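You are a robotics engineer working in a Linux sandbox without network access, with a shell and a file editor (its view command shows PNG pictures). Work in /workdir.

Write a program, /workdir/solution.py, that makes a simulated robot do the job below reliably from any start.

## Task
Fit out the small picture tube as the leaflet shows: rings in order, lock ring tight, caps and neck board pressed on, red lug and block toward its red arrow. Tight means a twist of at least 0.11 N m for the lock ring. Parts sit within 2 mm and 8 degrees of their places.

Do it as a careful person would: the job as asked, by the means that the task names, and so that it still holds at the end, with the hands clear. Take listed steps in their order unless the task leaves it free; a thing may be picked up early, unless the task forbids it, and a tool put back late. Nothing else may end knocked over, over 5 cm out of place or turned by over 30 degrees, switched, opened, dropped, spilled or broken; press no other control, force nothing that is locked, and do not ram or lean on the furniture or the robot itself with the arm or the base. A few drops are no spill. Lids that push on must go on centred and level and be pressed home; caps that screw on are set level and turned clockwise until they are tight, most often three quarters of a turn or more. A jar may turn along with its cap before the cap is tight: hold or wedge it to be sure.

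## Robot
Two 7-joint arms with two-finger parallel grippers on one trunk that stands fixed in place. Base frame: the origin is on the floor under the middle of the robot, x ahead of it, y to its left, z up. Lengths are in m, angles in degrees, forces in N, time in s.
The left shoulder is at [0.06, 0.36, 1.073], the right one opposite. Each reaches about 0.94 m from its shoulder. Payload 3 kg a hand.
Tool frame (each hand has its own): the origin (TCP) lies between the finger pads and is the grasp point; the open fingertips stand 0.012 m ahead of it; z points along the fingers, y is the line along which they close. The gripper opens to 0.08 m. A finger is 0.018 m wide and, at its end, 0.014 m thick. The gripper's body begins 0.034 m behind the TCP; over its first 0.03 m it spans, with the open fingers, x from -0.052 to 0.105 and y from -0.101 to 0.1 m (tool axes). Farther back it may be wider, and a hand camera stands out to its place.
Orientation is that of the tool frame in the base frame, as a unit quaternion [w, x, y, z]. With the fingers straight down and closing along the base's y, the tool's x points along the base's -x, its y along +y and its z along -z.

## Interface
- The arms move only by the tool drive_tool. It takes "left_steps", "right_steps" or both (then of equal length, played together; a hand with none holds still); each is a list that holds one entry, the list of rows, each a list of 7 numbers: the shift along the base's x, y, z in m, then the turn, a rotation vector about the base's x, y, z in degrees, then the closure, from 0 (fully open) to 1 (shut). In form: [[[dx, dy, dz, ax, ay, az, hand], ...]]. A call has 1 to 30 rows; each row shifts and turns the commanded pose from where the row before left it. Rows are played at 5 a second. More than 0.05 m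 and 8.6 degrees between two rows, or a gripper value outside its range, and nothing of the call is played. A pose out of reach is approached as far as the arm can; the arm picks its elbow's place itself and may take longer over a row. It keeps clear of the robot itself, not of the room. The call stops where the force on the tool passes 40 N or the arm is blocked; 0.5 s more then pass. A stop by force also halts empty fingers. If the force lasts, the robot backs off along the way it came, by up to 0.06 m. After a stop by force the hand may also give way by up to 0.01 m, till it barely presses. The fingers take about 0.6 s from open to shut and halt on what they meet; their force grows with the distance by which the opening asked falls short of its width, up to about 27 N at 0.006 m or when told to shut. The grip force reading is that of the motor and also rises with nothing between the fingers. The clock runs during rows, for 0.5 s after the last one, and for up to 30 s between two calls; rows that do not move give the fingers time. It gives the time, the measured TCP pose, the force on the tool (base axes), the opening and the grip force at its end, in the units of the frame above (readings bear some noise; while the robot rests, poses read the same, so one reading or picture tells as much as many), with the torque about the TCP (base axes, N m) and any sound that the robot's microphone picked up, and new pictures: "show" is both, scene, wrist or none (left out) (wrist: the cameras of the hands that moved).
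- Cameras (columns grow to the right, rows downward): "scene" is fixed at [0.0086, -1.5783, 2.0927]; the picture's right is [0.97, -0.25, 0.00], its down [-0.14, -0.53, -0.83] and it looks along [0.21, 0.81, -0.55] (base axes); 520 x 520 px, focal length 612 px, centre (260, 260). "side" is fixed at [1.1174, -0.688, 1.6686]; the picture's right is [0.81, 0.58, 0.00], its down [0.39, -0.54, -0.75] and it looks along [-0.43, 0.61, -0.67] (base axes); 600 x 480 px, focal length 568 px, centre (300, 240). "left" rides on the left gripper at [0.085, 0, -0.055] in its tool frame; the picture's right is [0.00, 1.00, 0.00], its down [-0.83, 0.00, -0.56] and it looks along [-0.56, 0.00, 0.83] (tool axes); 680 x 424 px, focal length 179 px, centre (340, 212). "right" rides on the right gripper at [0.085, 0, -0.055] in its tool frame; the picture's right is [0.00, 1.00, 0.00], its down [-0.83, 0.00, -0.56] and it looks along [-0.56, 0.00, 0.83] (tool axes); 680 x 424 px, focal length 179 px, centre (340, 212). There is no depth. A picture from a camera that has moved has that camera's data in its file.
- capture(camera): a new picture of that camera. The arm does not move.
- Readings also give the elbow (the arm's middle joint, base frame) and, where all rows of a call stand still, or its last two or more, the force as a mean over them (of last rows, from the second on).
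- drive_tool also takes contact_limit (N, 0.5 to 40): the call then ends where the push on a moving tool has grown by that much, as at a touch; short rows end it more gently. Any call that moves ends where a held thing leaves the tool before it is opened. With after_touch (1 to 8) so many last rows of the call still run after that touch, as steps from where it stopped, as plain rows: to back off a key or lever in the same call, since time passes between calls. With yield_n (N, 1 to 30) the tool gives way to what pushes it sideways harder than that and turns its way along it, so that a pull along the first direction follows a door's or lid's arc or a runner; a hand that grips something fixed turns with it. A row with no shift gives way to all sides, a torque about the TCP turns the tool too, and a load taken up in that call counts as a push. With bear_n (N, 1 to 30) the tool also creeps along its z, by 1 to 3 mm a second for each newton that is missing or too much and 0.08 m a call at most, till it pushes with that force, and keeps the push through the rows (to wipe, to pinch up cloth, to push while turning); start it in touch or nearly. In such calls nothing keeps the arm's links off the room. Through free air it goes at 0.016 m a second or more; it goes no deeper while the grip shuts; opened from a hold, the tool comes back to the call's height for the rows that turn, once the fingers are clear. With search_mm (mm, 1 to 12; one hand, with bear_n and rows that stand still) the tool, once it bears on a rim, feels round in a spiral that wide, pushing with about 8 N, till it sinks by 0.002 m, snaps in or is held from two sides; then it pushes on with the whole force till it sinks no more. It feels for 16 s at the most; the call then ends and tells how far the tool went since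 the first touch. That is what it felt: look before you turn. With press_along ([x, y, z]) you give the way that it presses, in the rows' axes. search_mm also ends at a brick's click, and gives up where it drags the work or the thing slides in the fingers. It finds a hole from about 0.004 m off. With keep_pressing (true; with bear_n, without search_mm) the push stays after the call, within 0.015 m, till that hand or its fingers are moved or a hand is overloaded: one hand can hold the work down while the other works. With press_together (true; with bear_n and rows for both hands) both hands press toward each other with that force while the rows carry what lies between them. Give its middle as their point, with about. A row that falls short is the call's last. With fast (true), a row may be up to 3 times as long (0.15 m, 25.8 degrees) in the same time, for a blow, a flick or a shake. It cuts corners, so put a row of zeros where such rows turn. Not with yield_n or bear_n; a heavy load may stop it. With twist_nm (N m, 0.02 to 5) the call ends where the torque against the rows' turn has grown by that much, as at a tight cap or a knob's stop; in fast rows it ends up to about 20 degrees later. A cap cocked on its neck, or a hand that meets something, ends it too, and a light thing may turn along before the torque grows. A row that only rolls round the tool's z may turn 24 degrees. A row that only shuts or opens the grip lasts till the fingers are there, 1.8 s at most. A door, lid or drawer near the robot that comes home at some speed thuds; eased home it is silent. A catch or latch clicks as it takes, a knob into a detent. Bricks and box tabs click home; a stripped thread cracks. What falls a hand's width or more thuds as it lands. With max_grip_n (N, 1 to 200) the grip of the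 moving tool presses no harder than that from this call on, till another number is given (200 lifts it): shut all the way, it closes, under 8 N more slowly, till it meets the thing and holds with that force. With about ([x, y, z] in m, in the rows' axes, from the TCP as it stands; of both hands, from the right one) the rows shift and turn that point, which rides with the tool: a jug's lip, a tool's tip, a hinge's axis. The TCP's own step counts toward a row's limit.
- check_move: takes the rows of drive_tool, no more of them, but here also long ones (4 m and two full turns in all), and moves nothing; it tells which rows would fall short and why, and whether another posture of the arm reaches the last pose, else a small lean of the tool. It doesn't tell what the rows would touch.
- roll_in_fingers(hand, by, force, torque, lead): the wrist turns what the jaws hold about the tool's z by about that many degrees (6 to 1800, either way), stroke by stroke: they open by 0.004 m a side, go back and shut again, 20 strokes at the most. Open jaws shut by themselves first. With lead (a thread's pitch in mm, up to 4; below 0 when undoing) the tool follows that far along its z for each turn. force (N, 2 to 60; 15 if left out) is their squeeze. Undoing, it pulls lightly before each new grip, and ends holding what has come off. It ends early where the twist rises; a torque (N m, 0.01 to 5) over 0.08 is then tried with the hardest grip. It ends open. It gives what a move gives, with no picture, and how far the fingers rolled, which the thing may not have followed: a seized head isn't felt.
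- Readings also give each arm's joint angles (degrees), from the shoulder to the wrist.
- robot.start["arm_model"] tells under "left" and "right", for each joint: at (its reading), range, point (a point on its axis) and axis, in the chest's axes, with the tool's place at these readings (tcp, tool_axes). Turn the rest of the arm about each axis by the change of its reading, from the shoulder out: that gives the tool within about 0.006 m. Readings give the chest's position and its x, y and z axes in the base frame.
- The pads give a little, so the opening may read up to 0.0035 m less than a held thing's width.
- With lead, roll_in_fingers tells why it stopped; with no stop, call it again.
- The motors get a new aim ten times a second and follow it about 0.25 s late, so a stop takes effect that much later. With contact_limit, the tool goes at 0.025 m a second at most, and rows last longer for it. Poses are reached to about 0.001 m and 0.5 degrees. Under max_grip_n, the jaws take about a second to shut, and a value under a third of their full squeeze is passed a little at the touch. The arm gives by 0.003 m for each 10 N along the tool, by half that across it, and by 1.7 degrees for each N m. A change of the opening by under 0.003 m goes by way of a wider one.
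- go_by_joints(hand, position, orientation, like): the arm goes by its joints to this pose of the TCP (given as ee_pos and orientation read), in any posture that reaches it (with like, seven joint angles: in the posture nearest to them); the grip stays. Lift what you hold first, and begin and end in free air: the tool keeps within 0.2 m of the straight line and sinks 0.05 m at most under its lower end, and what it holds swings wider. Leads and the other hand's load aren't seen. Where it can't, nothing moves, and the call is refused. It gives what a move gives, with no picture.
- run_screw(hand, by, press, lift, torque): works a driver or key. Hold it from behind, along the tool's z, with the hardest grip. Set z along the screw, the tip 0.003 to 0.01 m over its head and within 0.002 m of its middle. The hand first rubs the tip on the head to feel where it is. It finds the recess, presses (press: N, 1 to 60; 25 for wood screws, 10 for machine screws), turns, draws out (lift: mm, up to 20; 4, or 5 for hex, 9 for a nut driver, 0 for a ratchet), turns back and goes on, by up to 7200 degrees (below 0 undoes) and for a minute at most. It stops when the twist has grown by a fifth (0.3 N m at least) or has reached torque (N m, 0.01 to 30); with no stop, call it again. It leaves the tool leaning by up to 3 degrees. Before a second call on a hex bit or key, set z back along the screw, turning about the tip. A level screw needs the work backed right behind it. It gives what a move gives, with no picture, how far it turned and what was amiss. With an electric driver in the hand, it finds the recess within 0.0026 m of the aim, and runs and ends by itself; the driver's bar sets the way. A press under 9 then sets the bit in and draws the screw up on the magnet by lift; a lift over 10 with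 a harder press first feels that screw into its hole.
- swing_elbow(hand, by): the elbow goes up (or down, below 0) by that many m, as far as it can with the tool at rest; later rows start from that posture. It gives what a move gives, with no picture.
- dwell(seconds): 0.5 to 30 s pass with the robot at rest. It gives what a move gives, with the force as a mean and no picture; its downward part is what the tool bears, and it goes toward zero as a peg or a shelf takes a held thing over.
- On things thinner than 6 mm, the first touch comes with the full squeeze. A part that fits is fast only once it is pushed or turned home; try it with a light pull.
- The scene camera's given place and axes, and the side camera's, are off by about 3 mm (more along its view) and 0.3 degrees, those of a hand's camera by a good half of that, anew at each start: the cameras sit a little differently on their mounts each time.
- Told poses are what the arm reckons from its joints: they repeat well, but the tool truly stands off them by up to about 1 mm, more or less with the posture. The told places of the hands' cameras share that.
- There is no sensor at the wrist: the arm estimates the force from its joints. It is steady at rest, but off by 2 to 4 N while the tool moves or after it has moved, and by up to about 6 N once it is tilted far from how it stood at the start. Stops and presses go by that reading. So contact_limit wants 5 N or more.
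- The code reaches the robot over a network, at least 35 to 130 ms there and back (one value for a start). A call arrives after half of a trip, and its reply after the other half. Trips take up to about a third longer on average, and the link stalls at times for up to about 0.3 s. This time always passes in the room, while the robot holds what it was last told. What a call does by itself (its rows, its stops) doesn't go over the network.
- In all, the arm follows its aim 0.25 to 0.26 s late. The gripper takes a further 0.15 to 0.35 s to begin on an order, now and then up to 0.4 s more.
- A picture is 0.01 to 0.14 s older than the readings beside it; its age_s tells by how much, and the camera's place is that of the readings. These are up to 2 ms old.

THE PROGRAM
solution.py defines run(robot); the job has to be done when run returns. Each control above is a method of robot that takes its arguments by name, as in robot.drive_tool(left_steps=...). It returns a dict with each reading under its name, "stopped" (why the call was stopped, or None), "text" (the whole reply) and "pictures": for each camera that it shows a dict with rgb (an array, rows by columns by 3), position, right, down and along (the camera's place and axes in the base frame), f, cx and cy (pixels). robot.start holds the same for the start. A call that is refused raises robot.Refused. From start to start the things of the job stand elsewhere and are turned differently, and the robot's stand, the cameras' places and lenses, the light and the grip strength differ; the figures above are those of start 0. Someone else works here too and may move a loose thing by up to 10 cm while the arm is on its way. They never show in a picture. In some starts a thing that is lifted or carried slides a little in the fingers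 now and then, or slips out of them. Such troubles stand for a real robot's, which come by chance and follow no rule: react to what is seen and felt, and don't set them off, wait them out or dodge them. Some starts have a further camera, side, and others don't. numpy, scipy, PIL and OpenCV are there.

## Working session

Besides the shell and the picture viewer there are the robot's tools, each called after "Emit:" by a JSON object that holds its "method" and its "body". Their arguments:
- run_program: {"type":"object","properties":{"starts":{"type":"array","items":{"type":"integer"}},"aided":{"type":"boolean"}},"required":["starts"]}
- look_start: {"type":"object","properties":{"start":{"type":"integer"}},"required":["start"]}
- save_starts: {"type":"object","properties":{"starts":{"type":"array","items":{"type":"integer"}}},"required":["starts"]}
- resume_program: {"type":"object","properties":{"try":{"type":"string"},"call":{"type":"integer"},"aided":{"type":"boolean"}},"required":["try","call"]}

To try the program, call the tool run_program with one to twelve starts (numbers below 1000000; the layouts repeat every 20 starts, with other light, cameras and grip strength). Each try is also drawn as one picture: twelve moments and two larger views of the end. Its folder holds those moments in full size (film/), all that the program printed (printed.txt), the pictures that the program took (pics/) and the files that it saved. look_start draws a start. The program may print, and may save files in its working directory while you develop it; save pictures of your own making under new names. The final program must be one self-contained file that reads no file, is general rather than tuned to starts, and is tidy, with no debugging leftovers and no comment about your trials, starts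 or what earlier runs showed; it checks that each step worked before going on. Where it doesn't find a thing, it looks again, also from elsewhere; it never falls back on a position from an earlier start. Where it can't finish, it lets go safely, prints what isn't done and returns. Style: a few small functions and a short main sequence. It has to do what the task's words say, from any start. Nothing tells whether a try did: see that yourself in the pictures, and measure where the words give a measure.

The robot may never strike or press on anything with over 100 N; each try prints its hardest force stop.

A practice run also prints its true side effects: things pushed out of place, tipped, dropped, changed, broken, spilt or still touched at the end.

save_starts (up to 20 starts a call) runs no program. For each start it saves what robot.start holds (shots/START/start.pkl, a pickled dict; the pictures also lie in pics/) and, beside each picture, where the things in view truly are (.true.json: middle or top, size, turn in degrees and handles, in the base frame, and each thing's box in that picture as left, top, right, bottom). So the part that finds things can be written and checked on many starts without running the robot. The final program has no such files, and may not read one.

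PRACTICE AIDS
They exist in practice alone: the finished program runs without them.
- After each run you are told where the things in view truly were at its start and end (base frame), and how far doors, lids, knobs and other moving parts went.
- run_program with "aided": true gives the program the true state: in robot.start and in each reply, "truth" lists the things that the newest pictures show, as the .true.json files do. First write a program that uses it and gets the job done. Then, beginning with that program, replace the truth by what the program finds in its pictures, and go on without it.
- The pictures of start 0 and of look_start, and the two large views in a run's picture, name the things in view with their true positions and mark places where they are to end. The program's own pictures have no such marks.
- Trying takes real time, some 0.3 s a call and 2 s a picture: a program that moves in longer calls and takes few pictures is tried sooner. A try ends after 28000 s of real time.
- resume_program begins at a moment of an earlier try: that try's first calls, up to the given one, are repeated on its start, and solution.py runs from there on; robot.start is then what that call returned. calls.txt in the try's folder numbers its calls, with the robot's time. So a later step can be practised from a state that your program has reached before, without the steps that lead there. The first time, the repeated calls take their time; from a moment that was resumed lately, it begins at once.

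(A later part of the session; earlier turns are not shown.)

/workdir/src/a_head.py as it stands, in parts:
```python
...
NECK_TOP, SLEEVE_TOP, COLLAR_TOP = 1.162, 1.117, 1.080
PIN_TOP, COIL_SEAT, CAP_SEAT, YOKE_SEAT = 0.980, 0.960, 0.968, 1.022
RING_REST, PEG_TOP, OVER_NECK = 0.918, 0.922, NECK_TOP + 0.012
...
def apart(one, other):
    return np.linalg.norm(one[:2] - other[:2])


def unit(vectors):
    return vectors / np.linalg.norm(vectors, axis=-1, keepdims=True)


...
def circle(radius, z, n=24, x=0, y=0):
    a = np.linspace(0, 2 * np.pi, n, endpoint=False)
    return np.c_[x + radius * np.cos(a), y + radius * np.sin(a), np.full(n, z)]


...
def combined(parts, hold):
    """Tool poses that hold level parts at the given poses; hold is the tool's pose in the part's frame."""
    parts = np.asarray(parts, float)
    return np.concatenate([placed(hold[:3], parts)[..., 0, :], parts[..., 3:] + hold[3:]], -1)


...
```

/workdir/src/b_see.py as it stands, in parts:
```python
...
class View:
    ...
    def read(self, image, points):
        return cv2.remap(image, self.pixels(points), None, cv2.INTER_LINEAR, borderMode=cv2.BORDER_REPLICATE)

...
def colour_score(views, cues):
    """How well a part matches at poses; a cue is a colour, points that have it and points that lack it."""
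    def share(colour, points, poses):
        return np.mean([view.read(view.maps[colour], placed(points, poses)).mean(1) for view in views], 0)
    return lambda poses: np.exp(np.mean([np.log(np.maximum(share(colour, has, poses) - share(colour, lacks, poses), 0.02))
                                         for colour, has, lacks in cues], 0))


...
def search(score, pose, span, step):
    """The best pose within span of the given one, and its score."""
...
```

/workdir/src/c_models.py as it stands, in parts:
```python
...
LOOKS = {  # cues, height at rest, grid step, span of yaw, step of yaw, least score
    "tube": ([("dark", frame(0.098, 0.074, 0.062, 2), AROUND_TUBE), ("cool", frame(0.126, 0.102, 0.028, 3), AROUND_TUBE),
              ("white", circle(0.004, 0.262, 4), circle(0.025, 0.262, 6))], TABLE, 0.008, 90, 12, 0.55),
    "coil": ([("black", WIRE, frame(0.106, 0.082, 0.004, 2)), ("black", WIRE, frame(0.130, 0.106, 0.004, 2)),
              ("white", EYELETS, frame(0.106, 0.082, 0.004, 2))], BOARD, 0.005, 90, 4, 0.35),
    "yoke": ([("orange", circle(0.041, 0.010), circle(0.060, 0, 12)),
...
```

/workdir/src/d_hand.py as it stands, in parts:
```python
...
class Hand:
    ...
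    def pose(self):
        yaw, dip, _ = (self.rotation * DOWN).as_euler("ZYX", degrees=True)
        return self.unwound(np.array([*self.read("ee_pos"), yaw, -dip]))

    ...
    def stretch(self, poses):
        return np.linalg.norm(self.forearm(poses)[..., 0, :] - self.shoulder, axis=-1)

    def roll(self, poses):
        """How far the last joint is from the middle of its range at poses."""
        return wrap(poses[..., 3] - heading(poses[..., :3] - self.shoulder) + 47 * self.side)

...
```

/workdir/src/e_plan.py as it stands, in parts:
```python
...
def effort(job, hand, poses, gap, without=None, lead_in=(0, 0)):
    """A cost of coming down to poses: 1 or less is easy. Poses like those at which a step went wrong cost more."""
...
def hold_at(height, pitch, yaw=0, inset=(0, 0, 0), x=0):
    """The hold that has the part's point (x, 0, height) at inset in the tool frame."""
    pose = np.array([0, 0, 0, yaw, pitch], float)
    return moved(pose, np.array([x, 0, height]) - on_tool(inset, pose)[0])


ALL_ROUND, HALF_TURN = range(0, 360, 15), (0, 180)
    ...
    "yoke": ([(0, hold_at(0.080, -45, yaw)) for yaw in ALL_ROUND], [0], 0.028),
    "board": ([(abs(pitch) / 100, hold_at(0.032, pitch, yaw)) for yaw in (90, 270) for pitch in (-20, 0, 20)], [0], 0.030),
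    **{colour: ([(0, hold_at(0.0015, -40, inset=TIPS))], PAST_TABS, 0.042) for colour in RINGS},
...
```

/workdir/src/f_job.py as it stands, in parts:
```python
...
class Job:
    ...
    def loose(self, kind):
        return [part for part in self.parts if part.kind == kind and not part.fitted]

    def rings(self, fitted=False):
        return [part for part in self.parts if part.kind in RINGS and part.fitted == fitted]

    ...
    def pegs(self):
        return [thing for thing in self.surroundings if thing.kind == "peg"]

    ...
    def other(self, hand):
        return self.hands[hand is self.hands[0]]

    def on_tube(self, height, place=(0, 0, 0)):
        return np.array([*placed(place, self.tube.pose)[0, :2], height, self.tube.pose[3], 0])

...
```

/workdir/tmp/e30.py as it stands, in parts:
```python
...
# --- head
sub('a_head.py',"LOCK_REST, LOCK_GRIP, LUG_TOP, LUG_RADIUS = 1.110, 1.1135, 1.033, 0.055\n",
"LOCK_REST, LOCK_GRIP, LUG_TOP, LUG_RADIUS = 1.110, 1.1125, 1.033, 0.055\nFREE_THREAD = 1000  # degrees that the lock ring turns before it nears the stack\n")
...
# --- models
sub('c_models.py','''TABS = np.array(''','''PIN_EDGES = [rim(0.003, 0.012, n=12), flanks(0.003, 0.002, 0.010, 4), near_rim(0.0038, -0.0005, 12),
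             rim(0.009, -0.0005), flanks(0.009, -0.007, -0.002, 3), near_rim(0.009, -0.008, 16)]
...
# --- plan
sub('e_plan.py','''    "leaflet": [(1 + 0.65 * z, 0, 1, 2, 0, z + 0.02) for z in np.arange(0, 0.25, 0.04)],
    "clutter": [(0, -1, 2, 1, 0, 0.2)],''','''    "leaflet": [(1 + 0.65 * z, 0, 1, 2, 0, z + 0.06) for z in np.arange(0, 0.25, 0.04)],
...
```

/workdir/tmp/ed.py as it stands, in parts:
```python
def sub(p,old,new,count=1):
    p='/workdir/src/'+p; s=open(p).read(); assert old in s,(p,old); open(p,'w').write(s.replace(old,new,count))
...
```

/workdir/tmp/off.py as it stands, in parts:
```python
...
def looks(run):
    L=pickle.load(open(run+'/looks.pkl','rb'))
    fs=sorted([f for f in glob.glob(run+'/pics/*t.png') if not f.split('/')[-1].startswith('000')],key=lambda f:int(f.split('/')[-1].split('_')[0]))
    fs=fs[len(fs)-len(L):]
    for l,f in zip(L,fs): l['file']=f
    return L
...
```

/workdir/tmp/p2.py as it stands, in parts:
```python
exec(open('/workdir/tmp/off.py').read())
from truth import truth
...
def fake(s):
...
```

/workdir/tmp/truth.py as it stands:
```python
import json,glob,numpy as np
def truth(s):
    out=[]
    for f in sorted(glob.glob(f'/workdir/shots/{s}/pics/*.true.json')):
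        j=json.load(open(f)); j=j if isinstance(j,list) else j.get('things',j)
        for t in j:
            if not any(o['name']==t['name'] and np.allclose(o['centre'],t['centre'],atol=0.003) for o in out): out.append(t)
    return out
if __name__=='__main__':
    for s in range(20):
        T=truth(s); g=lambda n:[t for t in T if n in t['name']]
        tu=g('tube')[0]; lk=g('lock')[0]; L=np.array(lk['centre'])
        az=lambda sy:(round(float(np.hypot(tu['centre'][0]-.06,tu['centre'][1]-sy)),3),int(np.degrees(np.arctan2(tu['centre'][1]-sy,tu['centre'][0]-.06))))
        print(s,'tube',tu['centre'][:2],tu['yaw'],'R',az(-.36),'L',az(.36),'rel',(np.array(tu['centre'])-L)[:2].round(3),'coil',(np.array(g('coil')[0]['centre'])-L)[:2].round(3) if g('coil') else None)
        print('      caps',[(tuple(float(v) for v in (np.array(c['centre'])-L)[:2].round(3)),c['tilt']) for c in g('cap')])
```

```bash
cd /workdir && cat src/g_steps.py src/h_main.py; cat tmp/ed.py tmp/lg.sh; cat dev/debug.py
```

```text
# ---------------------------------------------------------------- the steps

def sight_neck(job, view):
    """Corrects the tube's place by where the view shows the top of its neck and, once it is on, the yoke's rim."""
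    cues, edges = (NECK_TOP_CUES, NECK_RIM) if job.loose("yoke") else (YOKE_RIM_CUES, NECK_RIM + YOKE_RIM)
    pose, match = search(colour_score([view], cues), job.tube.pose, (0.01, 0.01, 0, 0, 0), (0.002, 0.002, 1, 1, 1))
    pose, score = search(edge_score([view], edges), pose, (0.002, 0.002, 0, 0, 0), (0.001, 0.001, 1, 1, 1))
    debug_fit("neck %s %.2f" % ((pose - job.tube.pose)[:2], match), "tube", pose, score)  #dbg
    if match + score < 0.55:
        raise Trouble("the neck isn't where it was")
    job.move_tube(pose)


def look_past(way, target, distance):
    """A view with the held part that far short of the target, so that the camera sees past it."""
    hand, pose = way.hand, backed(combined(target, way.hold), distance)
    if np.linalg.norm((pose - hand.aim)[:2]) > distance + 0.015:
        carry(way, pose)
    hand.go(np.r_[hand.aim[:2], pose[2:]], pose)
    return hand.look()


def snap_on(way, rise, force):
    """Lowers the held part from that far over its target, presses it home, and tells whether it snapped."""
    hand, seat = way.hand, combined(way.target, way.hold)
    hand.settle(moved(seat, up=rise))
    hand.feel(seat, 5)
    log("down", hand.pose - hand.unwound(seat), hand.read("ft_force"))  #dbg
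    snapped = "snap" in hand.reply["text"] or hand.press(force)
    log("pressed", snapped, hand.pose - hand.unwound(seat), hand.read("ft_force"))  #dbg
    return snapped


def sight_held(way, view, span, least):
    """Corrects the hold by how the view shows the part in the fingers, within span of it, and gives the part's pose."""
    tool, turn = way.hand.pose, way.hold * (0, 0, 0, 1, 0)
    hold = seen_from(turn, way.hold)
    edges = [(inner - hold[:3], outer - hold[:3]) for inner, outer in EDGES[way.part.kind]]
    handle, score = search(edge_score([view], edges), level(tool), span, (0.001, 0.001, 0.001, 1, 0.5))
    log("in hand", way.part.kind, handle - level(tool), "%.2f" % score)  #dbg
    if score < least:
        raise Trouble(f"the {way.part.kind} hangs askew")
    pose = np.r_[placed(-hold[:3], handle)[0], handle[3:]]
    way.hold = combined(turn, seen_from(pose, tool))
    return pose


def hardest_post(job):
    return max(min(effort(job, hand, combined(all_round(job.on_tube(CAP_SEAT, post), 7.5), hold), 0.028).min()
                   for hand in job.hands for _, hold in GRIPS["cap"][0]) for post in POSTS)


def draw_nearer(job, way):
    """Slides the tube a little toward the robot, by the seated coil's handle, if that brings a far post within reach."""
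    way.part.pose, way.part.fitted = way.target, True
    there, shift, before = job.tube.pose, -0.035 * turned(way.target)[:, 0], hardest_post(job)
    if before < 3 or shift[0] > -0.025:
        return
    job.move_tube(moved(there, shift))
    loose = np.array([part.pose[:3] for part in job.parts if not part.fitted and part is not job.tube])
    log("nearer", before, hardest_post(job), crowding(loose, 0.01, [job.tube]))  #dbg
    if hardest_post(job) + crowding(loose, 0.01, [job.tube]) < before - 2:
        way.target = way.part.pose
        way.hand.drive(between(way.hand.aim, moved(way.hand.aim, shift), 0.004))
    else:
        job.move_tube(there)


def fit_coil(job):
    if job.loose("coil"):
        way = take(job, lambda: plan(job, job.loose("coil")[0], all_round(job.on_tube(COIL_SEAT), 180)))
        hand, span = way.hand, (0.004, 0.004, 0.006, 1, 12)
        carry(way, moved(combined(way.target, way.hold), up=0.06))
        sight_held(way, hand.look(), span, 0.12)
        seat = combined(way.target, way.hold)
        hand.settle(moved(seat, up=0.026))
        if not hand.lower(seat[2] - 0.001, 0.005) or abs(sight_held(way, hand.look(), span, 0.1)[4]) > 3:
            raise Trouble("the coil doesn't go over the pins")
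        log("coil down", hand.pose - hand.unwound(seat), hand.read("ft_force"))  #dbg
        draw_nearer(job, way)
        release(job)
    measure_tube(job)


def sight_pin(view, target):
    """The target pose, moved onto the dark pin that the view shows in the coil's pale eyelet."""
    expected = np.r_[target[:3], heading(view.place - target[:3]), 0]
    edges, light = edge_score([view], PIN_EDGES), np.log(view.rgb.mean(2) + 7)

    def score(poses):
        eyelet, pin = (np.median(view.read(light, placed(points, poses)), 1) for points in (EYELET_TOP, PIN_SHAFT))
        return edges(poses) + 0.1 * np.nan_to_num(np.tanh(3 * (eyelet - pin))) - 2000 * ((poses - expected) ** 2).sum(1)
    pose, best = search(score, expected, (0.005, 0.005, 0, 0, 0), (0.001, 0.001, 1, 1, 1))
    log("pin", (pose - target)[:2], "%.2f" % best)  #dbg
    if best < 0.22:
        raise Trouble("the post isn't where it was")
    return np.r_[pose[:3], target[3:]]


def easiest_places(job, cap, hands, holds):
    """The free poses on the tray's bare strip that the holds get at most easily, and their cost."""
    poses = np.vstack([all_round(place) for place in job.bare_strip()])
    costs = np.min([effort(job, hand, combined(poses, hold), 0.028, cap) for hand in hands for hold in holds], 0)
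    costs += [50 * any(apart(pose, part.pose) < 0.035 for part in job.parts if part is not cap) for pose in poses]
    return poses[costs < costs.min() + 0.2], costs.min()


def plan_lying(job, cap):
    """A way to stand a cap up, or first to lay it on the tray's bare strip so that this is easy."""
    way = plan(job, cap, level(cap.pose)[None], "cap to tip")
    poses, cost = easiest_places(job, cap, job.hands, [hold for _, hold in GRIPS["cap to tip"][0]])
    return way if on_strip(job, cap) and way.cost < 2 * cost + 3 else plan(job, cap, poses, "cap to move")


def next_cap(job):
    """The next move of a cap: one that lies is stood up, and one that no hand can take to a post goes onto a peg."""
    caps = job.loose("cap")
    for cap in caps:
        if cap.pose[4]:
            return plan_lying(job, cap)
    posts = [job.on_tube(CAP_SEAT, post) for post in POSTS]
    posts = [post for post in posts if all(np.linalg.norm((post - part.pose)[:3]) > 0.03 for part in job.parts)]
    ways = [[plan(job, cap, all_round(post, 7.5)) for post in posts] for cap in caps]
    pairings = [[row[k] for row, k in zip(ways, order)] for order in itertools.permutations(range(len(posts)))]
    way = easiest(min(pairings, key=lambda pairs: sum(way.cost for way in pairs)))
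    if way.cost > 6 and way.part.pose[2] < PEG_TOP:
        middle = min(job.pegs(), key=lambda peg: max(apart(peg.pose, hand.shoulder) for hand in job.hands))
        return plan(job, way.part, all_round(np.r_[middle.pose[:2], PEG_TOP, 0, 0]))
    return way


def stand_up(job, way):
    """Tips the held cap most of the way upright and lets it go; it settles on its mouth."""
    hold = hold_at(0.0125, 20 if way.hold[4] < 0 else -45, inset=TIPS)
    poses, _ = easiest_places(job, way.part, [way.hand], [hold])
    way.target = min(poses, key=lambda pose: abs(way.hand.roll(combined(pose, hold)) - way.hand.roll(way.hand.aim)))
    carry(way, moved(combined(way.target, hold), up=0.025))
    set_down(job, combined(way.target, hold))


def fit_cap(job):
    for _ in range(10):
        way = take(job, lambda: next_cap(job))
        if way.grip == "cap to tip":
            stand_up(job, way)
        elif way.target[2] != CAP_SEAT:
            set_down(job, combined(way.target, way.hold))
        else:
            for _ in range(2):
                way.target = sight_pin(look_past(way, moved(way.target, up=0.035), PEEK), way.target)
                if snap_on(way, 0.018, 24):
                    return release(job)
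            break
    raise Trouble("the cap didn't snap on")


def fit_yoke(job):
    if job.loose("yoke"):
        over = NECK_TOP + 0.03
        way = take(job, lambda: plan(job, job.loose("yoke")[0], job.on_tube(YOKE_SEAT)[None], lead_in=(0.072, over - YOKE_SEAT)))
        view = look_past(way, job.on_tube(over), 0.072)
        sight_held(way, view, (0, 0, 0.028, 0, 0), 0.2)
        sight_neck(job, view)
        way.target = job.on_tube(YOKE_SEAT)
        way.hand.settle(combined(job.on_tube(over), way.hold))
        if not way.hand.lower(YOKE_SEAT + way.hold[2] - 0.003, 0.008):
            raise Trouble("the yoke doesn't go down the neck")
        log("yoke down", way.hand.pose - way.hand.unwound(combined(way.target, way.hold)), way.hand.read("ft_force"))  #dbg
        release(job)
    sight_lug(job)


def ways_for_ring(job, ring, height):
    """Ways to bring a ring to the neck or, if it is off its peg, back onto a free one first."""
    if on_peg(ring):
        return [plan(job, ring, all_round(job.on_tube(height)), lead_in=(0, OVER_NECK - height))]
    free = [peg.pose for peg in job.pegs() if all(apart(other.pose, peg.pose) > 0.03 for other in job.rings() if other is not ring)]
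    peg = min(free, key=lambda peg: apart(peg, ring.pose), default=None)
    if peg is None:
        raise Trouble("no peg is free")
    return [plan(job, ring, all_round(peg), grip) for grip in ("stray ring", "stray ring by its tabs")]


def take_ring(job, colour, height):
    for _ in range(4):
        way = take(job, lambda: easiest([way for ring in job.loose(colour) for way in ways_for_ring(job, ring, height)]))
        if not way.grip:
            min(job.pegs(), key=lambda peg: apart(peg.pose, way.part.pose)).pose[:2] = way.part.pose[:2]
            return way
        set_down(job, combined(way.target, way.hold))
    raise Trouble("the ring doesn't go back onto its peg")


def thread_on(job, colour, height):
    """Picks a ring up and lets it go round the neck and the yoke's sleeve, at the height."""
    way = take_ring(job, colour, height)
    hand, over = way.hand, np.r_[way.target[:2], OVER_NECK, way.target[3:]]
    view = look_past(way, over, 0)
    ring, score = search(edge_score([view], EDGES[colour]), moved(over, (hand.pose - combined(over, way.hold))[:3]),
                         (0.003, 0.002, 0, 0, 0), (0.001, 0.001, 1, 1, 1))
    log("ring in hand", (seen_from(ring, hand.pose) - way.hold)[:3], "%.2f" % score)  #dbg
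    way.hold = np.r_[seen_from(ring, hand.pose)[:2], way.hold[2:]]
    sight_neck(job, view)
    way.target[:2] = job.tube.pose[:2]
    hand.settle(combined(np.r_[way.target[:2], over[2:]], way.hold))
    if not hand.lower(height + way.hold[2], SLEEVE_TOP - 0.003 - height):
        raise Trouble("the ring doesn't go onto the sleeve")
    log("ring down", hand.pose - hand.unwound(combined(way.target, way.hold)), hand.read("ft_force"))  #dbg
    release(job)


def tamp(job, way, seat):
    """Feels with the fingertips how far over its seat a ring on the neck lies."""
    hand, pose = way.hand, combined(np.r_[job.tube.pose[:2], seat, way.target[3:]], way.hold)
    pose[2] = seat + thickness(way.part.kind) + 0.015
    if apart(hand.aim, pose) > 0.02:
        hand.closure = 0
        hand.travel(moved(pose, up=0.045))
        hand.settle(moved(pose, up=0.045))
    hand.grip(0.034)
    hand.feel(moved(pose, up=-0.002), 6, 0.003)
    log("tamped", hand.pose[2] - pose[2], hand.read("ft_force"))  #dbg
    return hand.pose[2] - pose[2]


def ease_down(way, caught_at, height):
    """Takes hold of a ring that is caught on the sleeve, and lowers it to the height."""
    hand = way.hand
    hand.go(moved(hand.aim, up=0.005))
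    hand.grip(0.07)
    hand.feel(np.r_[hand.aim[:2], caught_at + way.hold[2], hand.aim[3:]])
    if hand.holds():
        hand.lower(height + way.hold[2], 0.002)
    hand.grip(0.07)
    hand.go(moved(hand.aim, up=0.025))


def fit_ring(job, place):
    """Puts on the ring that has that place in the order, and makes sure that it lies on the stack."""
    colour = RING_ORDER[place]
    seat = LOCK_REST if colour == "black" else COLLAR_TOP + place * thickness(colour)
    height = np.clip(seat + 0.009, 1.103, LOCK_REST)
    if len(job.rings(fitted=True)) == place:
        thread_on(job, colour, height)
    for _ in range(3):
        excess = tamp(job, job.last_way, seat)
        if excess < 0.005:
            return
        ease_down(job.last_way, seat + excess, height)
    raise Trouble("the ring is stuck on the sleeve")


def sight_lug(job):
    """Finds how far the yoke's lug is turned; it is looked at from its own side, where the arrow lies apart from it."""
    for turn in (0, -70, 70, -140, 140):
        guess = moved(job.on_tube(YOKE_SEAT), yaw=job.lug + turn)
        pose, score = best_yaw([overlook(job, placed((0, -0.11, 0), guess)[0])], LUG, guess, 39)
        debug_fit("lug", "yoke", pose, score)  #dbg
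        if score > 0.2:
            job.lug = wrap(pose[3] - job.tube.pose[3])
            return
    raise Trouble("the lug isn't to be seen")


def reach_lock_ring(job, way):
    """Brings the open hand down round the lock ring."""
    way.target[:2] = job.tube.pose[:2]
    pose = combined(way.target, way.hold)
    way.hand.closure = 1 - 0.055 / 0.08
    way.hand.travel(moved(pose, up=0.06))
    way.hand.settle(moved(pose, up=0.02))
    if way.hand.feel(pose, 8) and way.hand.pose[2] > pose[2] + 0.003:
        raise Trouble("the fingers don't get round the lock ring")


def orbit(way, turn):
    """Turns the hand about the neck."""
    start, way.target = way.target, moved(way.target, yaw=turn)
    if way.hand.drive(combined(between(start, way.target), way.hold)):
        raise Trouble("the hand met something")


def twist_of_stroke(job, way, turn):
    """Turns the lock ring clockwise, and gives the twist that the hand at the lug feels at the end."""
    hand, helper = way.hand, job.other(way.hand)
    hand.grip(0)
    orbit(way, -turn)
    job.free_thread -= turn
    if hand.read("finger_gap") < 0.037:
        raise Trouble("the fingers came off the lock ring")
    loaded = helper.force()
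    log("   ", turn, hand.read("ft_force"), hand.read("finger_gap"), debug_truth(hand, "lock", "yoke", "tube") if turn < 30 else "")  #dbg
    hand.grip(0.055)
    return (loaded - helper.force()) @ turned(way.stop)[:, 1] * LUG_RADIUS


def screw_down(job, way):
    """Long strokes while the thread runs free, then short ones; tells whether the twist got well over 0.11 N m."""
    first = way.target[3]
    while job.free_thread + way.swing > -400:
        turn = way.sweep if job.free_thread + way.swing > way.sweep else 20
        if first - way.target[3] + turn > way.sweep + 1:
            orbit(way, first - way.target[3])
        twist = twist_of_stroke(job, way, turn)
        log("stroke", "%.2f" % twist)  #dbg
        if twist > 0.2:
            return True
    job.free_thread = 0
    return False


def tighten(job):
    """One hand turns the lock ring; the other keeps the yoke from turning along, by its lug."""
    measure_tube(job)
    sight_lug(job)
    sight_neck(job, overlook(job, job.tube.pose, plan_tightening(job).hand))
    way = plan_tightening(job)
    hand, helper = way.hand, job.other(way.hand)
    log("tightening", hand.name, "%.1f" % way.cost, combined(way.target, way.hold), way.sweep, way.stop, way.swing)  #dbg
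    hand.park()
    helper.closure = 1
    clear = moved(way.stop, -0.025 * turned(level(way.stop))[:, 0], 0.01)
    helper.travel(clear)
    helper.settle(clear)
    helper.feel(way.stop)
    log("stop", helper.pose - helper.unwound(way.stop), helper.read("ft_force"))  #dbg
    reach_lock_ring(job, way)
    job.lug -= way.swing
    tight = screw_down(job, way)
    hand.park()
    helper.go(clear)
    if not tight:
        raise Trouble("the lock ring doesn't get tight")


def align_lug(job):
    """Turns the yoke, by its tight lock ring, till the lug points to the arrow."""
    for _ in range(5):
        measure_tube(job)
        sight_lug(job)
        if abs(job.lug) < 3:
            return
        way, turn = plan_tightening(job), -job.lug
        strokes = int(abs(turn) // way.sweep) + 1
        way.target = moved(way.target, yaw=-way.sweep / 2 - turn / strokes / 2)
        sight_neck(job, overlook(job, job.tube.pose, way.hand))
        reach_lock_ring(job, way)
        for stroke in range(strokes):
            if stroke:
                orbit(way, -turn / strokes)
            way.hand.grip(0)
            orbit(way, turn / strokes)
            way.hand.grip(0.055)
            job.lug += turn / strokes
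    raise Trouble("the lug doesn't stay toward the arrow")


def fit_board(job):
    way = take(job, lambda: plan(job, job.loose("board")[0], job.on_tube(NECK_TOP)[None], lead_in=(0.03, 0.03)))
    for _ in range(3):
        sight_neck(job, look_past(way, job.on_tube(NECK_TOP + 0.05), 0.055))
        way.target = job.on_tube(NECK_TOP - 0.014)
        if snap_on(way, 0.022, 25):
            return release(job)
    raise Trouble("the neck board didn't snap on")


# ---------------------------------------------------------------- the job

STEPS = [("finding the parts", survey), ("the coil", fit_coil), *[("a cap", fit_cap)] * 4, ("the yoke", fit_yoke),
         *[(f"a {colour} ring", partial(fit_ring, place=place)) for place, colour in enumerate(RING_ORDER)],
         ("tightening the lock ring", tighten), ("turning the lug to the arrow", align_lug), ("the neck board", fit_board)]


def attempt(job, name, step):
    """Does a step, starting afresh after trouble, and tells whether it got done."""
    job.mishaps = []
    for _ in range(5):
        log("=====", name); DBG.tag = name  #dbg
        try:
            if job.mishaps:
                start_afresh(job)
            step(job)
            return True
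        except Trouble as trouble:
            print(f"Trouble with {name}: {trouble}.")
            log("TROUBLE", name, trouble)  #dbg
            job.mishaps += [hand.pose for hand in job.hands]
    return False


def run(robot):
    job = Job(robot)
    DBG.job = job  #dbg
    to_do = list(itertools.dropwhile(lambda step: attempt(job, *step), STEPS))
    try:
        let_go(job)
    except Trouble as trouble:
        print(f"The hands may not be clear: {trouble}.")
    print("Not done: " + ", ".join(name for name, _ in to_do) + "." if to_do else "All done.")
def sub(p,old,new,count=1):
    p='/workdir/src/'+p; s=open(p).read(); assert old in s,(p,old); open(p,'w').write(s.replace(old,new,count))
def span(p,a,b,new):
    p='/workdir/src/'+p; s=open(p).read(); i=s.index(a); j=s.index(b,i) if b else len(s); open(p,'w').write(s[:i]+new+s[j:])
#!/bin/bash
# lg.sh RUN START [grep -v pattern]
grep -v -E "${3:-spot|fits}" /workdir/runs/$(printf %03d $1)_start$2/log.txt | sed -E 's/ +/ /g; s/\[ /[/g; s/ \]/]/g; s/ \| true z//; s/(-?)0\.0+e\+00/0/g' | cut -c1-${W:-170}


import pickle, time, os
np.set_printoptions(precision=4, suppress=True, linewidth=200)
DBG = SimpleNamespace(truth=[], looks=[], tag="", t0=time.time(), clock=0, calls=0, joints=[])
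SKIP = ('clock', 'left_', 'right_', 'chest', 'left joints', 'right joints', 'stops so far')
LOG = open("log.txt", "w")
def log(*a):
    print("[%d %.0f]" % (DBG.calls, DBG.clock), *a, file=LOG, flush=True)
def debug_look(hand, r):
    DBG.calls += 1
    DBG.truth = r.get("truth") or []
    DBG.looks.append(dict(call=DBG.calls, hand=hand.name, tag=DBG.tag, pose=hand.pose, gap=hand.read("finger_gap"), place=hand.at(hand.camera),
                          own=[hand.at(c) for c in in_view(hand.read("finger_gap"))], truth=DBG.truth))
    way = DBG.job.way
    ts = [t for t in DBG.truth if way and way.hand is hand and NAMES[way.part.kind] in t["name"]]
    if ts:
        t = min(ts, key=lambda t: np.linalg.norm(hand.pose[:3] - t["centre"]))
        pose = hand.pose * (1, 1, 1, 1, 0) - (0, 0, 0, way.hold[3], 0)
        log("inhand", ((t["centre"] - pose[:3]) @ turned(pose) + way.hold[:3]) * 1000, "tilt", t["tilt"], "yaw %.0f" % wrap(t["yaw"] - pose[3], 180), hand.read("finger_gap"))
    pickle.dump(DBG.looks, open("looks.pkl", "wb")); pickle.dump(DBG.joints, open("joints.pkl", "wb"))
def debug_reply(hand, control, arguments):
    r = hand.reply
    DBG.clock = r["clock"]; DBG.calls += 1
    DBG.joints.append((DBG.calls, hand.name, hand.pose, hand.read("joint angles"), hand.read("elbow")))
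    ex = [x.replace("the force on the tool changed by as much as was asked", "touch").split("; the commanded")[0][:200] for x in r["text"].split("\n") if not x.startswith(SKIP)]
    if control == "go_by_joints": ex.append("BY JOINTS %s -> %s" % (DBG.joints[-2][3], DBG.joints[-1][3]))
    if ex and control != "dwell": log("  >>", hand.name[0], "|".join(ex), hand.pose, hand.read("ft_force"))
NAMES = {"tube": "tube", "coil": "coil", "yoke": "yoke", "board": "neck", "cap": "cap", "grey": "spacer", "black": "lock", "purple": "magnet", "green": "magnet", "blue": "magnet"}
def debug_fit(how, kind, pose, score):
    ts = [t for t in DBG.truth if NAMES[kind] in t["name"]]
    e = ""
    if ts:
        t = min(ts, key=lambda t: np.linalg.norm(pose[:2] - t["centre"][:2]))
        e = "err %s yaw %.0f z %.3f tilt %s" % (((pose[:2] - t["centre"][:2]) * 1000).round(1), wrap(pose[3] - t["yaw"], 180), t["centre"][2], t["tilt"])
    log(how, kind, pose, "%.2f" % score, e)
def debug_fits(fits):
    log("   fits", ["%.3f/%d:%.2f" % (p[2], p[4], s) for p, s in fits])
def debug_truth(hand, *names):
    if "truth" not in hand.robot.start: return ""
    hand.look()
    return [(t["centre"], t["yaw"]) for n in names for t in DBG.truth if n in t["name"]]
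```

```bash
cd /workdir && cat > tmp/e31.py <<'EOF'
import sys; sys.path.insert(0,'/workdir/tmp')
from ed import *
sub('a_head.py',"PIN_TOP, COIL_SEAT, CAP_SEAT, YOKE_SEAT = 0.980, 0.960, 0.968, 1.022","COIL_SEAT, CAP_SEAT, YOKE_SEAT = 0.960, 0.968, 1.022")
EOF
python3 tmp/e31.py; ./mk.sh; python3 tmp/lint.py; cat tmp/lint.py; for n in 268 292 318 319 634 1171; do sed -n ${n}p solution.py; done; cat tmp/p2.py
```

```text
1383 solution.py
undefined []
unused ['__init__', 'run', '_']
long [268, 292, 318, 319, 634, 1171]
import ast,sys,builtins
src=open('/workdir/solution.py').read(); tree=ast.parse(src)
defs=set(dir(builtins)); uses={}
for n in ast.walk(tree):
    if isinstance(n,(ast.FunctionDef,ast.ClassDef)): defs.add(n.name)
    elif isinstance(n,ast.arg): defs.add(n.arg)
    elif isinstance(n,ast.Name):
        if isinstance(n.ctx,ast.Store): defs.add(n.id)
        else: uses[n.id]=uses.get(n.id,0)+1
    elif isinstance(n,ast.Attribute): uses['.'+n.attr]=1
    elif isinstance(n,(ast.Import,ast.ImportFrom)): defs|={(a.asname or a.name) for a in n.names}
    elif isinstance(n,ast.ExceptHandler) and n.name: defs.add(n.name)
print('undefined',[u for u in uses if u[0]!='.' and u not in defs])
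print('unused',[d for d in defs-set(dir(builtins)) if d not in uses and '.'+d not in uses])
print('long',[i+1 for i,l in enumerate(src.split('\n')) if len(l)>130])
YOKE_RIM_CUES = [("orange", circle(0.041, 0.132), circle(0.054, 0.122)), ("white", circle(0.0478, 0.125, 36), circle(0.054, 0.122))]
            edge = poses[:, None, :3] + height / 2 * (np.tanh(7 * along) * axis + (0, 0, 1)) + radius * unit(outward - along * axis)
    pose, _ = search(colour_score(views, LOOKS[colour][0]), rough * (1, 1, 1, 0, 0), (0.02, 0.02, 0.024, 0, 0), (0.004, 0.004, 0.004, 1, 1))
    flat, leaning = (search(outline, pose, (0.002, 0.002, 0.006, 2 * lean, lean), (0.002, 0.002, 0.002, 20, 8)) for lean in (0, 48))
    "cap": ([(abs(pitch + 30) / 200, hold_at(0.012, pitch, inset=TIPS)) for pitch in (-44, -37, -30, -15, 0, 15, 26)], ALL_ROUND, 0.016),
    free = [peg.pose for peg in job.pegs() if all(apart(other.pose, peg.pose) > 0.03 for other in job.rings() if other is not ring)]
exec(open('/workdir/tmp/off.py').read())
from truth import truth
N=SimpleNamespace
def P(k,x,y,z,yaw=0): return Thing(k,(x,y,z,yaw,0))
def fake(s):
    st=pickle.load(open(f'shots/{s}/start.pkl','rb')); T=truth(s); g=lambda n:[t for t in T if n in t['name']]
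    job=Job(N(start=st))
    tu=g('tube')[0]; job.tube=P('tube',*tu['centre'][:2],0.9,tu['yaw'])
    co=g('coil')[0]; a=np.radians(co['yaw']); u=np.array([np.cos(a),np.sin(a)]); c=np.array(co['centre'][:2])
    coil=P('coil',*c,0.908,co['yaw']); yk=g('yoke'); yoke=P('yoke',*(c-0.042*u),0.908,yk[0]['yaw'] if yk else co['yaw']); board=P('board',*(c+0.06*u),0.908,co['yaw'])
    rings=[P('blue',*t['centre'][:2],0.918,t['yaw']) for t in g('magnet')]+[P('grey',*t['centre'][:2],0.918) for t in g('spacer')]+[P('black',*t['centre'][:2],0.918) for t in g('lock')]; L=rings[-1].pose
    caps=[P('cap',*t['centre'][:2],round(t['centre'][2]-0.008,3)) for t in g('cap')]
    job.tray=P('tray',*np.median([r.pose[:2] for r in rings],0),0.903,rings[0].pose[3])
    for cap,t in zip(caps,g('cap')):
        if t['tilt']>45:
            d=(cap.pose-job.tray.pose)[:3]@turned(job.tray.pose)+(0.007,0.036,0)
            cap.pose[3:]=job.tray.pose[3]+(90+90*np.sign(d[0]) if abs(d[0])-0.11>abs(d[1])-0.134 else -90*np.sign(d[1])),90
    job.parts=[job.tube,coil,yoke,board]+rings+caps
    job.surroundings=[P('table',0,0,0.895),job.tray,P('leaflet',L[0]+0.1,0,0.9),P('clutter',0,min(L[1]-0.19,min(c.pose[1] for c in caps)-0.035),0.9)]+[Thing('peg',r.pose) for r in rings]
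    return job
def sh(w): return '%s%.1f p%d'%(w.hand.name[0].upper(),w.cost,w.hold[4])
def done(w,f=True): w.part.pose=w.target; w.part.fitted=f
if __name__=='__main__':
  for s in eval(sys.argv[1]):
    job=fake(s); t0=time.time()
    w=plan(job,job.loose('coil')[0],all_round(job.on_tube(COIL_SEAT),180)); out=['coil '+sh(w)]
    w.hand=N(aim=np.zeros(5),drive=lambda *a:0); there=job.tube.pose; draw_nearer(job,w); out[-1]+=' pull'*bool(apart(there,job.tube.pose)>0.01)
    for _ in range(14):
        if not job.loose('cap'): break
        w=next_cap(job); out.append(sh(w)+('peg' if w.target[2]==PEG_TOP else ' %s y%d'%(w.grip[7:],w.hold[3]) if w.grip else ''))
        if w.grip=='cap to tip':
            ps,c=easiest_places(job,w.part,[w.hand],[hold_at(0.0125, 20 if w.hold[4] < 0 else -45, inset=TIPS)]); w.target=ps[0]; out[-1]+=' (%.1f)'%c
        done(w,w.target[2]==CAP_SEAT)
        if w.grip=='cap to move': w.part.pose[4]=90
    w=plan(job,job.loose('yoke')[0],job.on_tube(YOKE_SEAT)[None],lead_in=(0.065,OVER_NECK-YOKE_SEAT)); out.append('yoke '+sh(w)); done(w)
    ws=[easiest(ways_for_ring(job,r,1.103)) for r in job.rings()]
    out.append('rings '+''.join(w.hand.name[0] for w in ws)+' %.1f'%max(w.cost for w in ws))
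    for r in job.rings(): r.fitted=True
    w=plan_tightening(job)
    out.append('tight %s sweep %d swing %d'%(sh(w),w.sweep,w.swing))
    w=plan(job,job.loose('board')[0],job.on_tube(NECK_TOP)[None],lead_in=(0.03,0.03)); out.append('board '+sh(w))
    print(s,job.tube.pose[[0,1,3]].round(2),' | '.join(out),'%.0fs'%(time.time()-t0),flush=True)
```

```bash
cd /workdir && cat > tmp/e32.py <<'EOF'
import sys; sys.path.insert(0,'/workdir/tmp')
from ed import *
sub('c_models.py','''YOKE_RIM_CUES = [("orange", circle(0.041, 0.132), circle(0.054, 0.122)), ("white", circle(0.0478, 0.125, 36), circle(0.054, 0.122))]''',
'''YOKE_RIM_CUES = [("orange", circle(0.041, 0.132), circle(0.054, 0.122)),
                 ("white", circle(0.0478, 0.125, 36), circle(0.054, 0.122))]''')
sub('c_models.py','''            edge = poses[:, None, :3] + height / 2 * (np.tanh(7 * along) * axis + (0, 0, 1)) + radius * unit(outward - along * axis)
''','''            end = poses[:, None, :3] + height / 2 * (np.tanh(7 * along) * axis + (0, 0, 1))
            edge = end + radius * unit(outward - along * axis)
''')
sub('c_models.py','''    pose, _ = search(colour_score(views, LOOKS[colour][0]), rough * (1, 1, 1, 0, 0), (0.02, 0.02, 0.024, 0, 0), (0.004, 0.004, 0.004, 1, 1))
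    flat, leaning = (search(outline, pose, (0.002, 0.002, 0.006, 2 * lean, lean), (0.002, 0.002, 0.002, 20, 8)) for lean in (0, 48))
''','''    pose, _ = search(colour_score(views, LOOKS[colour][0]), rough * (1, 1, 1, 0, 0),
                     (0.02, 0.02, 0.024, 0, 0), (0.004, 0.004, 0.004, 1, 1))
    flat, leaning = (search(outline, pose, (0.002, 0.002, 0.006, 2 * lean, lean), (0.002, 0.002, 0.002, 20, 8))
                     for lean in (0, 48))
''')
sub('e_plan.py','''for pitch in (-44, -37, -30, -15, 0, 15, 26)], ALL_ROUND, 0.016),''','''for pitch in (-44, -37, -30, -15, 0, 15, 26)],
            ALL_ROUND, 0.016),''')
sub('g_steps.py','''    free = [peg.pose for peg in job.pegs() if all(apart(other.pose, peg.pose) > 0.03 for other in job.rings() if other is not ring)]
''','''    others = [other.pose for other in job.rings() if other is not ring]
    free = [peg.pose for peg in job.pegs() if all(apart(other, peg.pose) > 0.03 for other in others)]
''')
EOF
python3 tmp/e32.py; ./mk.sh; python3 tmp/lint.py; sed -i 's/lead_in=(0.065,OVER_NECK-YOKE_SEAT)/lead_in=(0.072,NECK_TOP+0.03-YOKE_SEAT)/' tmp/p2.py; head -20 tmp/off.py; (python3 tmp/p2.py "range(0,10)" > tmp/p2a.txt 2>&1 &) ; timeout 560 python3 tmp/p2.py "range(10,20)" > tmp/p2b.txt 2>&1; cat tmp/p2a.txt tmp/p2b.txt
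```

```text
1389 solution.py
undefined []
unused ['__init__', '_', 'run']
long []
import sys,pickle,glob,time,json; sys.path.insert(0,'/workdir/tmp')
from PIL import Image, ImageDraw
exec(''.join(l for f in sorted(glob.glob('/workdir/src/*.py')) for l in open(f) if '#dbg' not in l))
from tools import load,row,top,proj
np.set_printoptions(precision=4,suppress=True,linewidth=200)
NAMES = {"tube": "tube", "coil": "coil", "yoke": "yoke", "board": "neck", "cap": "cap", "grey": "spacer", "black": "lock", "purple": "magnet", "green": "magnet", "blue": "magnet"}
def looks(run):
    L=pickle.load(open(run+'/looks.pkl','rb'))
    fs=sorted([f for f in glob.glob(run+'/pics/*t.png') if not f.split('/')[-1].startswith('000')],key=lambda f:int(f.split('/')[-1].split('_')[0]))
    fs=fs[len(fs)-len(L):]
    for l,f in zip(L,fs): l['file']=f
    return L
def mkview(l):
    return View(load(l['file']),l['place'],l['own'])
def draw(l,sets=(),crop=None,scale=1):
    c=load(l['file']); c['position']=l['place']
    im=Image.fromarray(c['rgb'])
    if crop is None: crop=(0,0,680,424)
    elif len(crop)==2:
        u,v=proj(c,np.array(crop[0])); r=crop[1]; crop=(int(u-r),int(v-r),int(u+r),int(v+r))
0 [0.73 0.09 9.  ] coil L1.3 p10 pull | R0.3 p-30 | L0.4 p-30 | R0.7 p-44 | R0.8 p-37 | yoke L0.8 p-45 | rings rrrrrrrrr 1.0 | tight L8.2 p45 sweep 80 swing 0 | board L1.4 p20 44s
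1 [0.78 0.22 3.  ] coil L1.3 p10 | R0.9 p0 move y90 | L0.4 p-45 tip y180 (0.1) | R0.6 p-44 | R0.8 p-44 | L0.9 p-37 | L1.1 p26 | yoke L0.8 p-45 | rings lllllllll 1.2 | tight L8.6 p45 sweep 60 swing 0 | board L14.3 p-20 41s
2 [  0.54   0.13 -85.  ] coil L1.3 p10 | L0.2 p-30 | L0.3 p-37 | R0.6 p-44 | L0.8 p-15 | yoke L0.8 p-45 | rings rllllllrr 0.8 | tight R7.6 p45 sweep 80 swing 60 | board L0.1 p0 37s
3 [  0.67   0.28 -92.  ] coil L1.3 p10 | L0.3 p-30 | R0.3 p-44 | L0.5 p15 | L0.8 p26 | yoke L0.8 p-45 | rings lllllllll 0.8 | tight L8.2 p45 sweep 70 swing 240 | board L0.1 p0 37s
4 [  0.74   0.23 -96.  ] coil L1.3 p10 | R0.3 p-30 | L0.7 p-44 | L1.0 p-37 | R1.3 p-44 | yoke L0.8 p-45 | rings lllllllll 0.8 | tight L8.6 p45 sweep 100 swing 240 | board L0.3 p20 37s
5 [  0.73   0.23 -93.  ] coil L1.3 p10 | L0.8 p-15 | L0.9 p15 | R1.0 p-30 | R1.1 p-44 | yoke L0.8 p-45 | rings lllllllll 1.1 | tight L8.5 p45 sweep 90 swing 240 | board L0.3 p20 39s
6 [  0.68   0.23 -95.  ] coil L1.3 p10 | L0.3 p-15 | R0.4 p-37 | R0.5 p-30 | L1.1 p26 | yoke L0.7 p-45 | rings lllllllll 0.8 | tight L8.1 p45 sweep 80 swing 230 | board L0.1 p0 38s
7 [  0.65   0.26 174.  ] coil L1.3 p10 pull | R0.6 p-20 move y0 | L0.4 p-45 tip y180 (0.1) | L2.2 p-40 move y0 | R0.9 p20 tip y0 (0.0) | L0.3 p-15 | L0.3 p-30 | R0.9 p-30 | L1.3 p-15 | yoke L0.8 p-45 | rings lllllllll 0.8 | tight L7.9 p45 sweep 80 swing 140 | board L0.1 p0 46s
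8 [  0.6    0.19 -92.  ] coil L1.3 p10 | R0.2 p-37 | L0.3 p-15 | L0.3 p-30 | L0.3 p-15 | yoke L0.7 p-45 | rings rlllllrll 0.8 | tight R7.7 p45 sweep 80 swing 70 | board L0.1 p0 37s
10 [  0.55   0.22 -93.  ] coil L1.3 p10 | L0.3 p-30 | L0.3 p-15 | R0.7 p-44 | R0.8 p-44 | yoke L0.8 p-45 | rings lllllllll 0.8 | tight R7.7 p45 sweep 80 swing 60 | board L0.1 p0 41s
11 [ 0.69  0.19 87.  ] coil L1.3 p10 | L0.4 p-15 | R0.4 p-30 | R0.6 p-44 | R0.7 p-44 | yoke L0.9 p-45 | rings lllrlllrr 0.9 | tight L7.7 p45 sweep 80 swing 50 | board L0.1 p0 39s
12 [ 0.68  0.23 -8.  ] coil L1.3 p10 | R0.3 p-44 | L0.3 p-15 | R0.6 p-44 | L1.8 p26 | yoke L0.8 p-45 | rings lllllllll 0.8 | tight L8.1 p45 sweep 80 swing 0 | board L0.5 p0 38s
13 [  0.57   0.16 -87.  ] coil L1.3 p10 | R0.6 p-20 move y0 | L0.4 p-45 tip y180 (0.1) | R9.4 p-20 move y180 | R0.7 p20 tip y0 (0.0) | R0.2 p-30 | L0.2 p-30 | L0.5 p-15 | R0.8 p-15 | yoke L0.8 p-45 | rings llllrlrll 0.8 | tight R7.6 p45 sweep 80 swing 60 | board L0.1 p0 43s
14 [  0.55   0.23 -95.  ] coil L1.3 p10 | R0.2 p-30 | L0.2 p-30 | L0.3 p-15 | L0.3 p-30 | yoke L0.8 p-45 | rings rllllllll 0.8 | tight R7.7 p45 sweep 80 swing 60 | board L0.1 p0 37s
15 [  0.71   0.13 -90.  ] coil L1.3 p10 | R0.7 p-44 | R0.9 p15 | R1.0 p-30 | L3.0 p-44 | yoke L0.8 p-45 | rings rllrlrrrr 0.9 | tight R7.9 p45 sweep 70 swing 80 | board L0.3 p20 39s
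16 [  0.77   0.13 -83.  ] coil L1.3 p10 | R2.3 p-20 move y0 | R0.2 p-45 tip y180 (0.0) | R0.4 p-44 | L0.6 p-30 | R0.9 p-44 | R3.5 p-44 | yoke L0.8 p-45 | rings lrlllllrr 1.6 | tight L8.7 p45 sweep 90 swing 250 | board L0.6 p-20 40s
17 [   0.68    0.24 -180.  ] coil L1.3 p10 | R1.2 p-20 move y0 | L0.3 p-45 tip y180 (0.1) | R8.2 p-20 move y180 | R0.9 p20 tip y0 (0.0) | R0.2 p-30 | L0.3 p-30 | L0.6 p0 | L1.3 p26 | yoke L0.8 p-45 | rings lllllllll 0.8 | tight L7.9 p45 sweep 80 swing 150 | board L0.1 p0 42s
18 [  0.62   0.23 -86.  ] coil L1.3 p10 | L0.2 p-30 | R0.5 p-44 | R0.6 p-37 | L0.9 p-15 | yoke L0.7 p-45 | rings lllllllll 0.8 | tight R7.9 p45 sweep 70 swing 80 | board L0.1 p0 37s
19 [  0.75   0.12 -96.  ] coil L1.3 p10 | R0.2 p-30 | L0.5 p-30 | R0.5 p-30 | R0.9 p-44 | yoke L0.8 p-45 | rings rllrlllrr 1.0 | tight R8.3 p45 sweep 80 swing 70 | board L0.4 p-20 37s
```

```bash
cd /workdir && cat > tmp/p3.py <<'EOF'
import sys
src=open('/workdir/tmp/p2.py').read().split("if __name__")[0]
exec(src)
job=fake(1)
for p in job.parts:
    if p.kind not in('board','tube'): p.fitted=True
coil=job.parts[1]; coil.pose=job.on_tube(COIL_SEAT); job.parts[2].pose=job.on_tube(YOKE_SEAT)
b=job.loose('board')[0]; print(b.pose, job.tube.pose)
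tg=job.on_tube(NECK_TOP)[None]
for hand in job.hands:
  for yaw in (90,270):
    for pitch in (-40,-30,-20,0,20,30):
        hold=hold_at(0.032,pitch,yaw)
        t=effort(job,hand,combined(b.pose[None],hold),0.042,b); p=effort(job,hand,combined(tg,hold),0.042,b,(0.03,0.03))
        g=combined(b.pose[None],hold); q=combined(tg,hold)
        print(hand.name,yaw,pitch,t.round(1),p.round(1),'stretch',hand.stretch(g).round(3),hand.stretch(q).round(3),'roll',hand.roll(g).round(),hand.roll(q).round())
EOF
python3 tmp/p3.py; cat tmp/p2a.txt | tail -1
```

```text
[  0.7269   0.506    0.908  -92.       0.    ] [0.778 0.219 0.9   3.    0.   ]
left 90 -40 [552.1] [2.2] stretch [0.748] [0.679] roll [33.] [151.]
left 90 -30 [12.1] [2.9] stretch [0.712] [0.69] roll [33.] [151.]
left 90 -20 [0.1] [14.] stretch [0.675] [0.701] roll [33.] [151.]
left 90 0 [0.1] [134.] stretch [0.599] [0.722] roll [33.] [151.]
left 90 20 [0.1] [398.6] stretch [0.532] [0.739] roll [33.] [151.]
left 90 30 [0.1] [524.7] stretch [0.506] [0.745] roll [33.] [151.]
left 270 -40 [1.4] [2347.2] stretch [0.486] [0.749] roll [-147.] [-29.]
left 270 -30 [1.4] [1880.2] stretch [0.506] [0.745] roll [-147.] [-29.]
left 270 -20 [1.4] [1321.] stretch [0.532] [0.739] roll [-147.] [-29.]
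left 270 0 [1.4] [393.7] stretch [0.599] [0.722] roll [-147.] [-29.]
left 270 20 [1.5] [35.9] stretch [0.675] [0.701] roll [-147.] [-29.]
left 270 30 [13.5] [3.7] stretch [0.712] [0.69] roll [-147.] [-29.]
right 90 -40 [1328331.1] [482398.6] stretch [1.097] [0.977] roll [-101.] [7.]
right 90 -30 [1064106.4] [387215.3] stretch [1.075] [0.96] roll [-101.] [7.]
right 90 -20 [834490.3] [294649.6] stretch [1.053] [0.94] roll [-101.] [7.]
right 90 0 [491338.4] [145333.3] stretch [1.008] [0.896] roll [-101.] [7.]
right 90 20 [287785.2] [58099.9] stretch [0.968] [0.85] roll [-101.] [7.]
right 90 30 [225536.7] [34209.9] stretch [0.951] [0.828] roll [-101.] [7.]
right 270 -40 [182275.5] [9366.1] stretch [0.938] [0.808] roll [79.] [-173.]
right 270 -30 [225536.7] [17688.5] stretch [0.951] [0.828] roll [79.] [-173.]
right 270 -20 [287785.2] [31895.8] stretch [0.968] [0.85] roll [79.] [-173.]
right 270 0 [491338.4] [87567.7] stretch [1.008] [0.896] roll [79.] [-173.]
right 270 20 [834490.3] [189627.5] stretch [1.053] [0.94] roll [79.] [-173.]
right 270 30 [1064106.4] [255657.4] stretch [1.075] [0.96] roll [79.] [-173.]
9 [  0.77   0.22 -89.  ] coil L1.3 p10 | R0.5 p-44 | L0.6 p-30 | L0.6 p-30 | L2.0 p-44 | yoke L0.8 p-45 | rings lllllllll 0.9 | tight L8.9 p45 sweep 80 swing 250 | board L0.4 p20 37s
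```

```bash
cd /workdir && cat > tmp/e33.py <<'EOF'
import sys; sys.path.insert(0,'/workdir/tmp')
from ed import *
sub('e_plan.py',"for yaw in (90, 270) for pitch in (-20, 0, 20)], [0], 0.030),","for yaw in (90, 270) for pitch in (-25, -15, 0, 15, 25)],\n              [0], 0.030),")
EOF
python3 tmp/e33.py; cat > tmp/s1.py <<'EOF'
exec(open('/workdir/tmp/off.py').read())
import glob
# sanity: run sight_pin and sight_held on stored looks
L=looks('/workdir/runs/022_start27')
print([(l['call'],l['tag']) for l in L][:40])
EOF
python3 tmp/s1.py; ./mk.sh; python3 tmp/lint.py; grep -n -E "pin|in hand|inhand" runs/022_start27/log.txt | head -20
```

```text
[(8, 'finding the parts'), (13, 'finding the parts'), (22, 'finding the parts'), (30, 'finding the parts'), (36, 'the coil'), (39, 'the coil'), (50, 'the coil'), (57, 'the coil'), (64, 'the coil'), (69, 'a cap'), (72, 'a cap'), (75, 'a cap'), (78, 'a cap'), (86, 'a cap'), (89, 'a cap'), (112, 'a cap'), (115, 'a cap'), (127, 'a cap'), (139, 'a cap'), (142, 'a cap'), (145, 'a cap'), (148, 'a cap'), (156, 'a cap'), (159, 'a cap'), (182, 'a cap'), (185, 'a cap'), (188, 'a cap'), (191, 'a cap'), (198, 'a cap'), (201, 'a cap'), (218, 'a cap'), (221, 'a cap'), (231, 'a cap'), (246, 'a cap'), (249, 'a cap'), (259, 'a cap'), (274, 'a cap'), (277, 'a cap'), (280, 'a cap'), (285, 'a cap')]
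1390 solution.py
undefined []
unused ['run', '_', '__init__']
long []
28:[50 78] inhand [-2.041  -0.2159 -2.9   ] tilt 7 yaw -0 0.0236
29:[50 78] coil in hand [  0.0008  -0.0003  -0.0007   0.2188 -18.12  ] 0.22
33:[57 92] inhand [-0.2391  0.6101 11.9382] tilt 0 yaw 1 0.0236
34:[57 92] coil in hand [ -0.0007   0.0002   0.0003   0.375  -17.3093] 0.17
54:[127 223] inhand [-0.4486  0.1429  8.2282] tilt 0 yaw 27 0.0146
55:[127 223] pin [0.0011 0.0017] 0.35
88:[231 404] inhand [ 0.1059 -0.075   8.5282] tilt 0 yaw -76 0.0148
89:[231 404] pin [-0.0008 -0.0003] 0.38
101:[259 456] inhand [-0.7213 -0.2541  8.2282] tilt 0 yaw 33 0.0148
102:[259 456] pin [-0.0018  0.002 ] 0.32
124:[324 557] inhand [1.0017 0.1032 8.4136] tilt 1 yaw 33 0.0148
125:[324 557] pin [-0.0063 -0.0003] 0.20
140:[357 612] inhand [-0.4046 -4.9655 47.3   ] tilt 0 yaw -0 0.0266
150:[381 658] inhand [-0.0562 -0.088   2.5139] tilt 0 yaw -48 0.0408
151:[381 658] ring in hand [ 0.0001 -0.0003 -0.    ] 0.28
162:[408 695] inhand [-0.0049 -0.4251  1.7139] tilt 0 yaw -47 0.0408
163:[408 695] ring in hand [-0.0002 -0.0001 -0.    ] 0.27
173:[436 734] inhand [1.9004 0.0808 1.9139] tilt 1 yaw 76 0.0396
174:[436 734] ring in hand [-0.0018 -0.0001 -0.    ] 0.33
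184:[464 772] inhand [0.7986 0.1578 2.2139] tilt 0 yaw -47 0.0408
```

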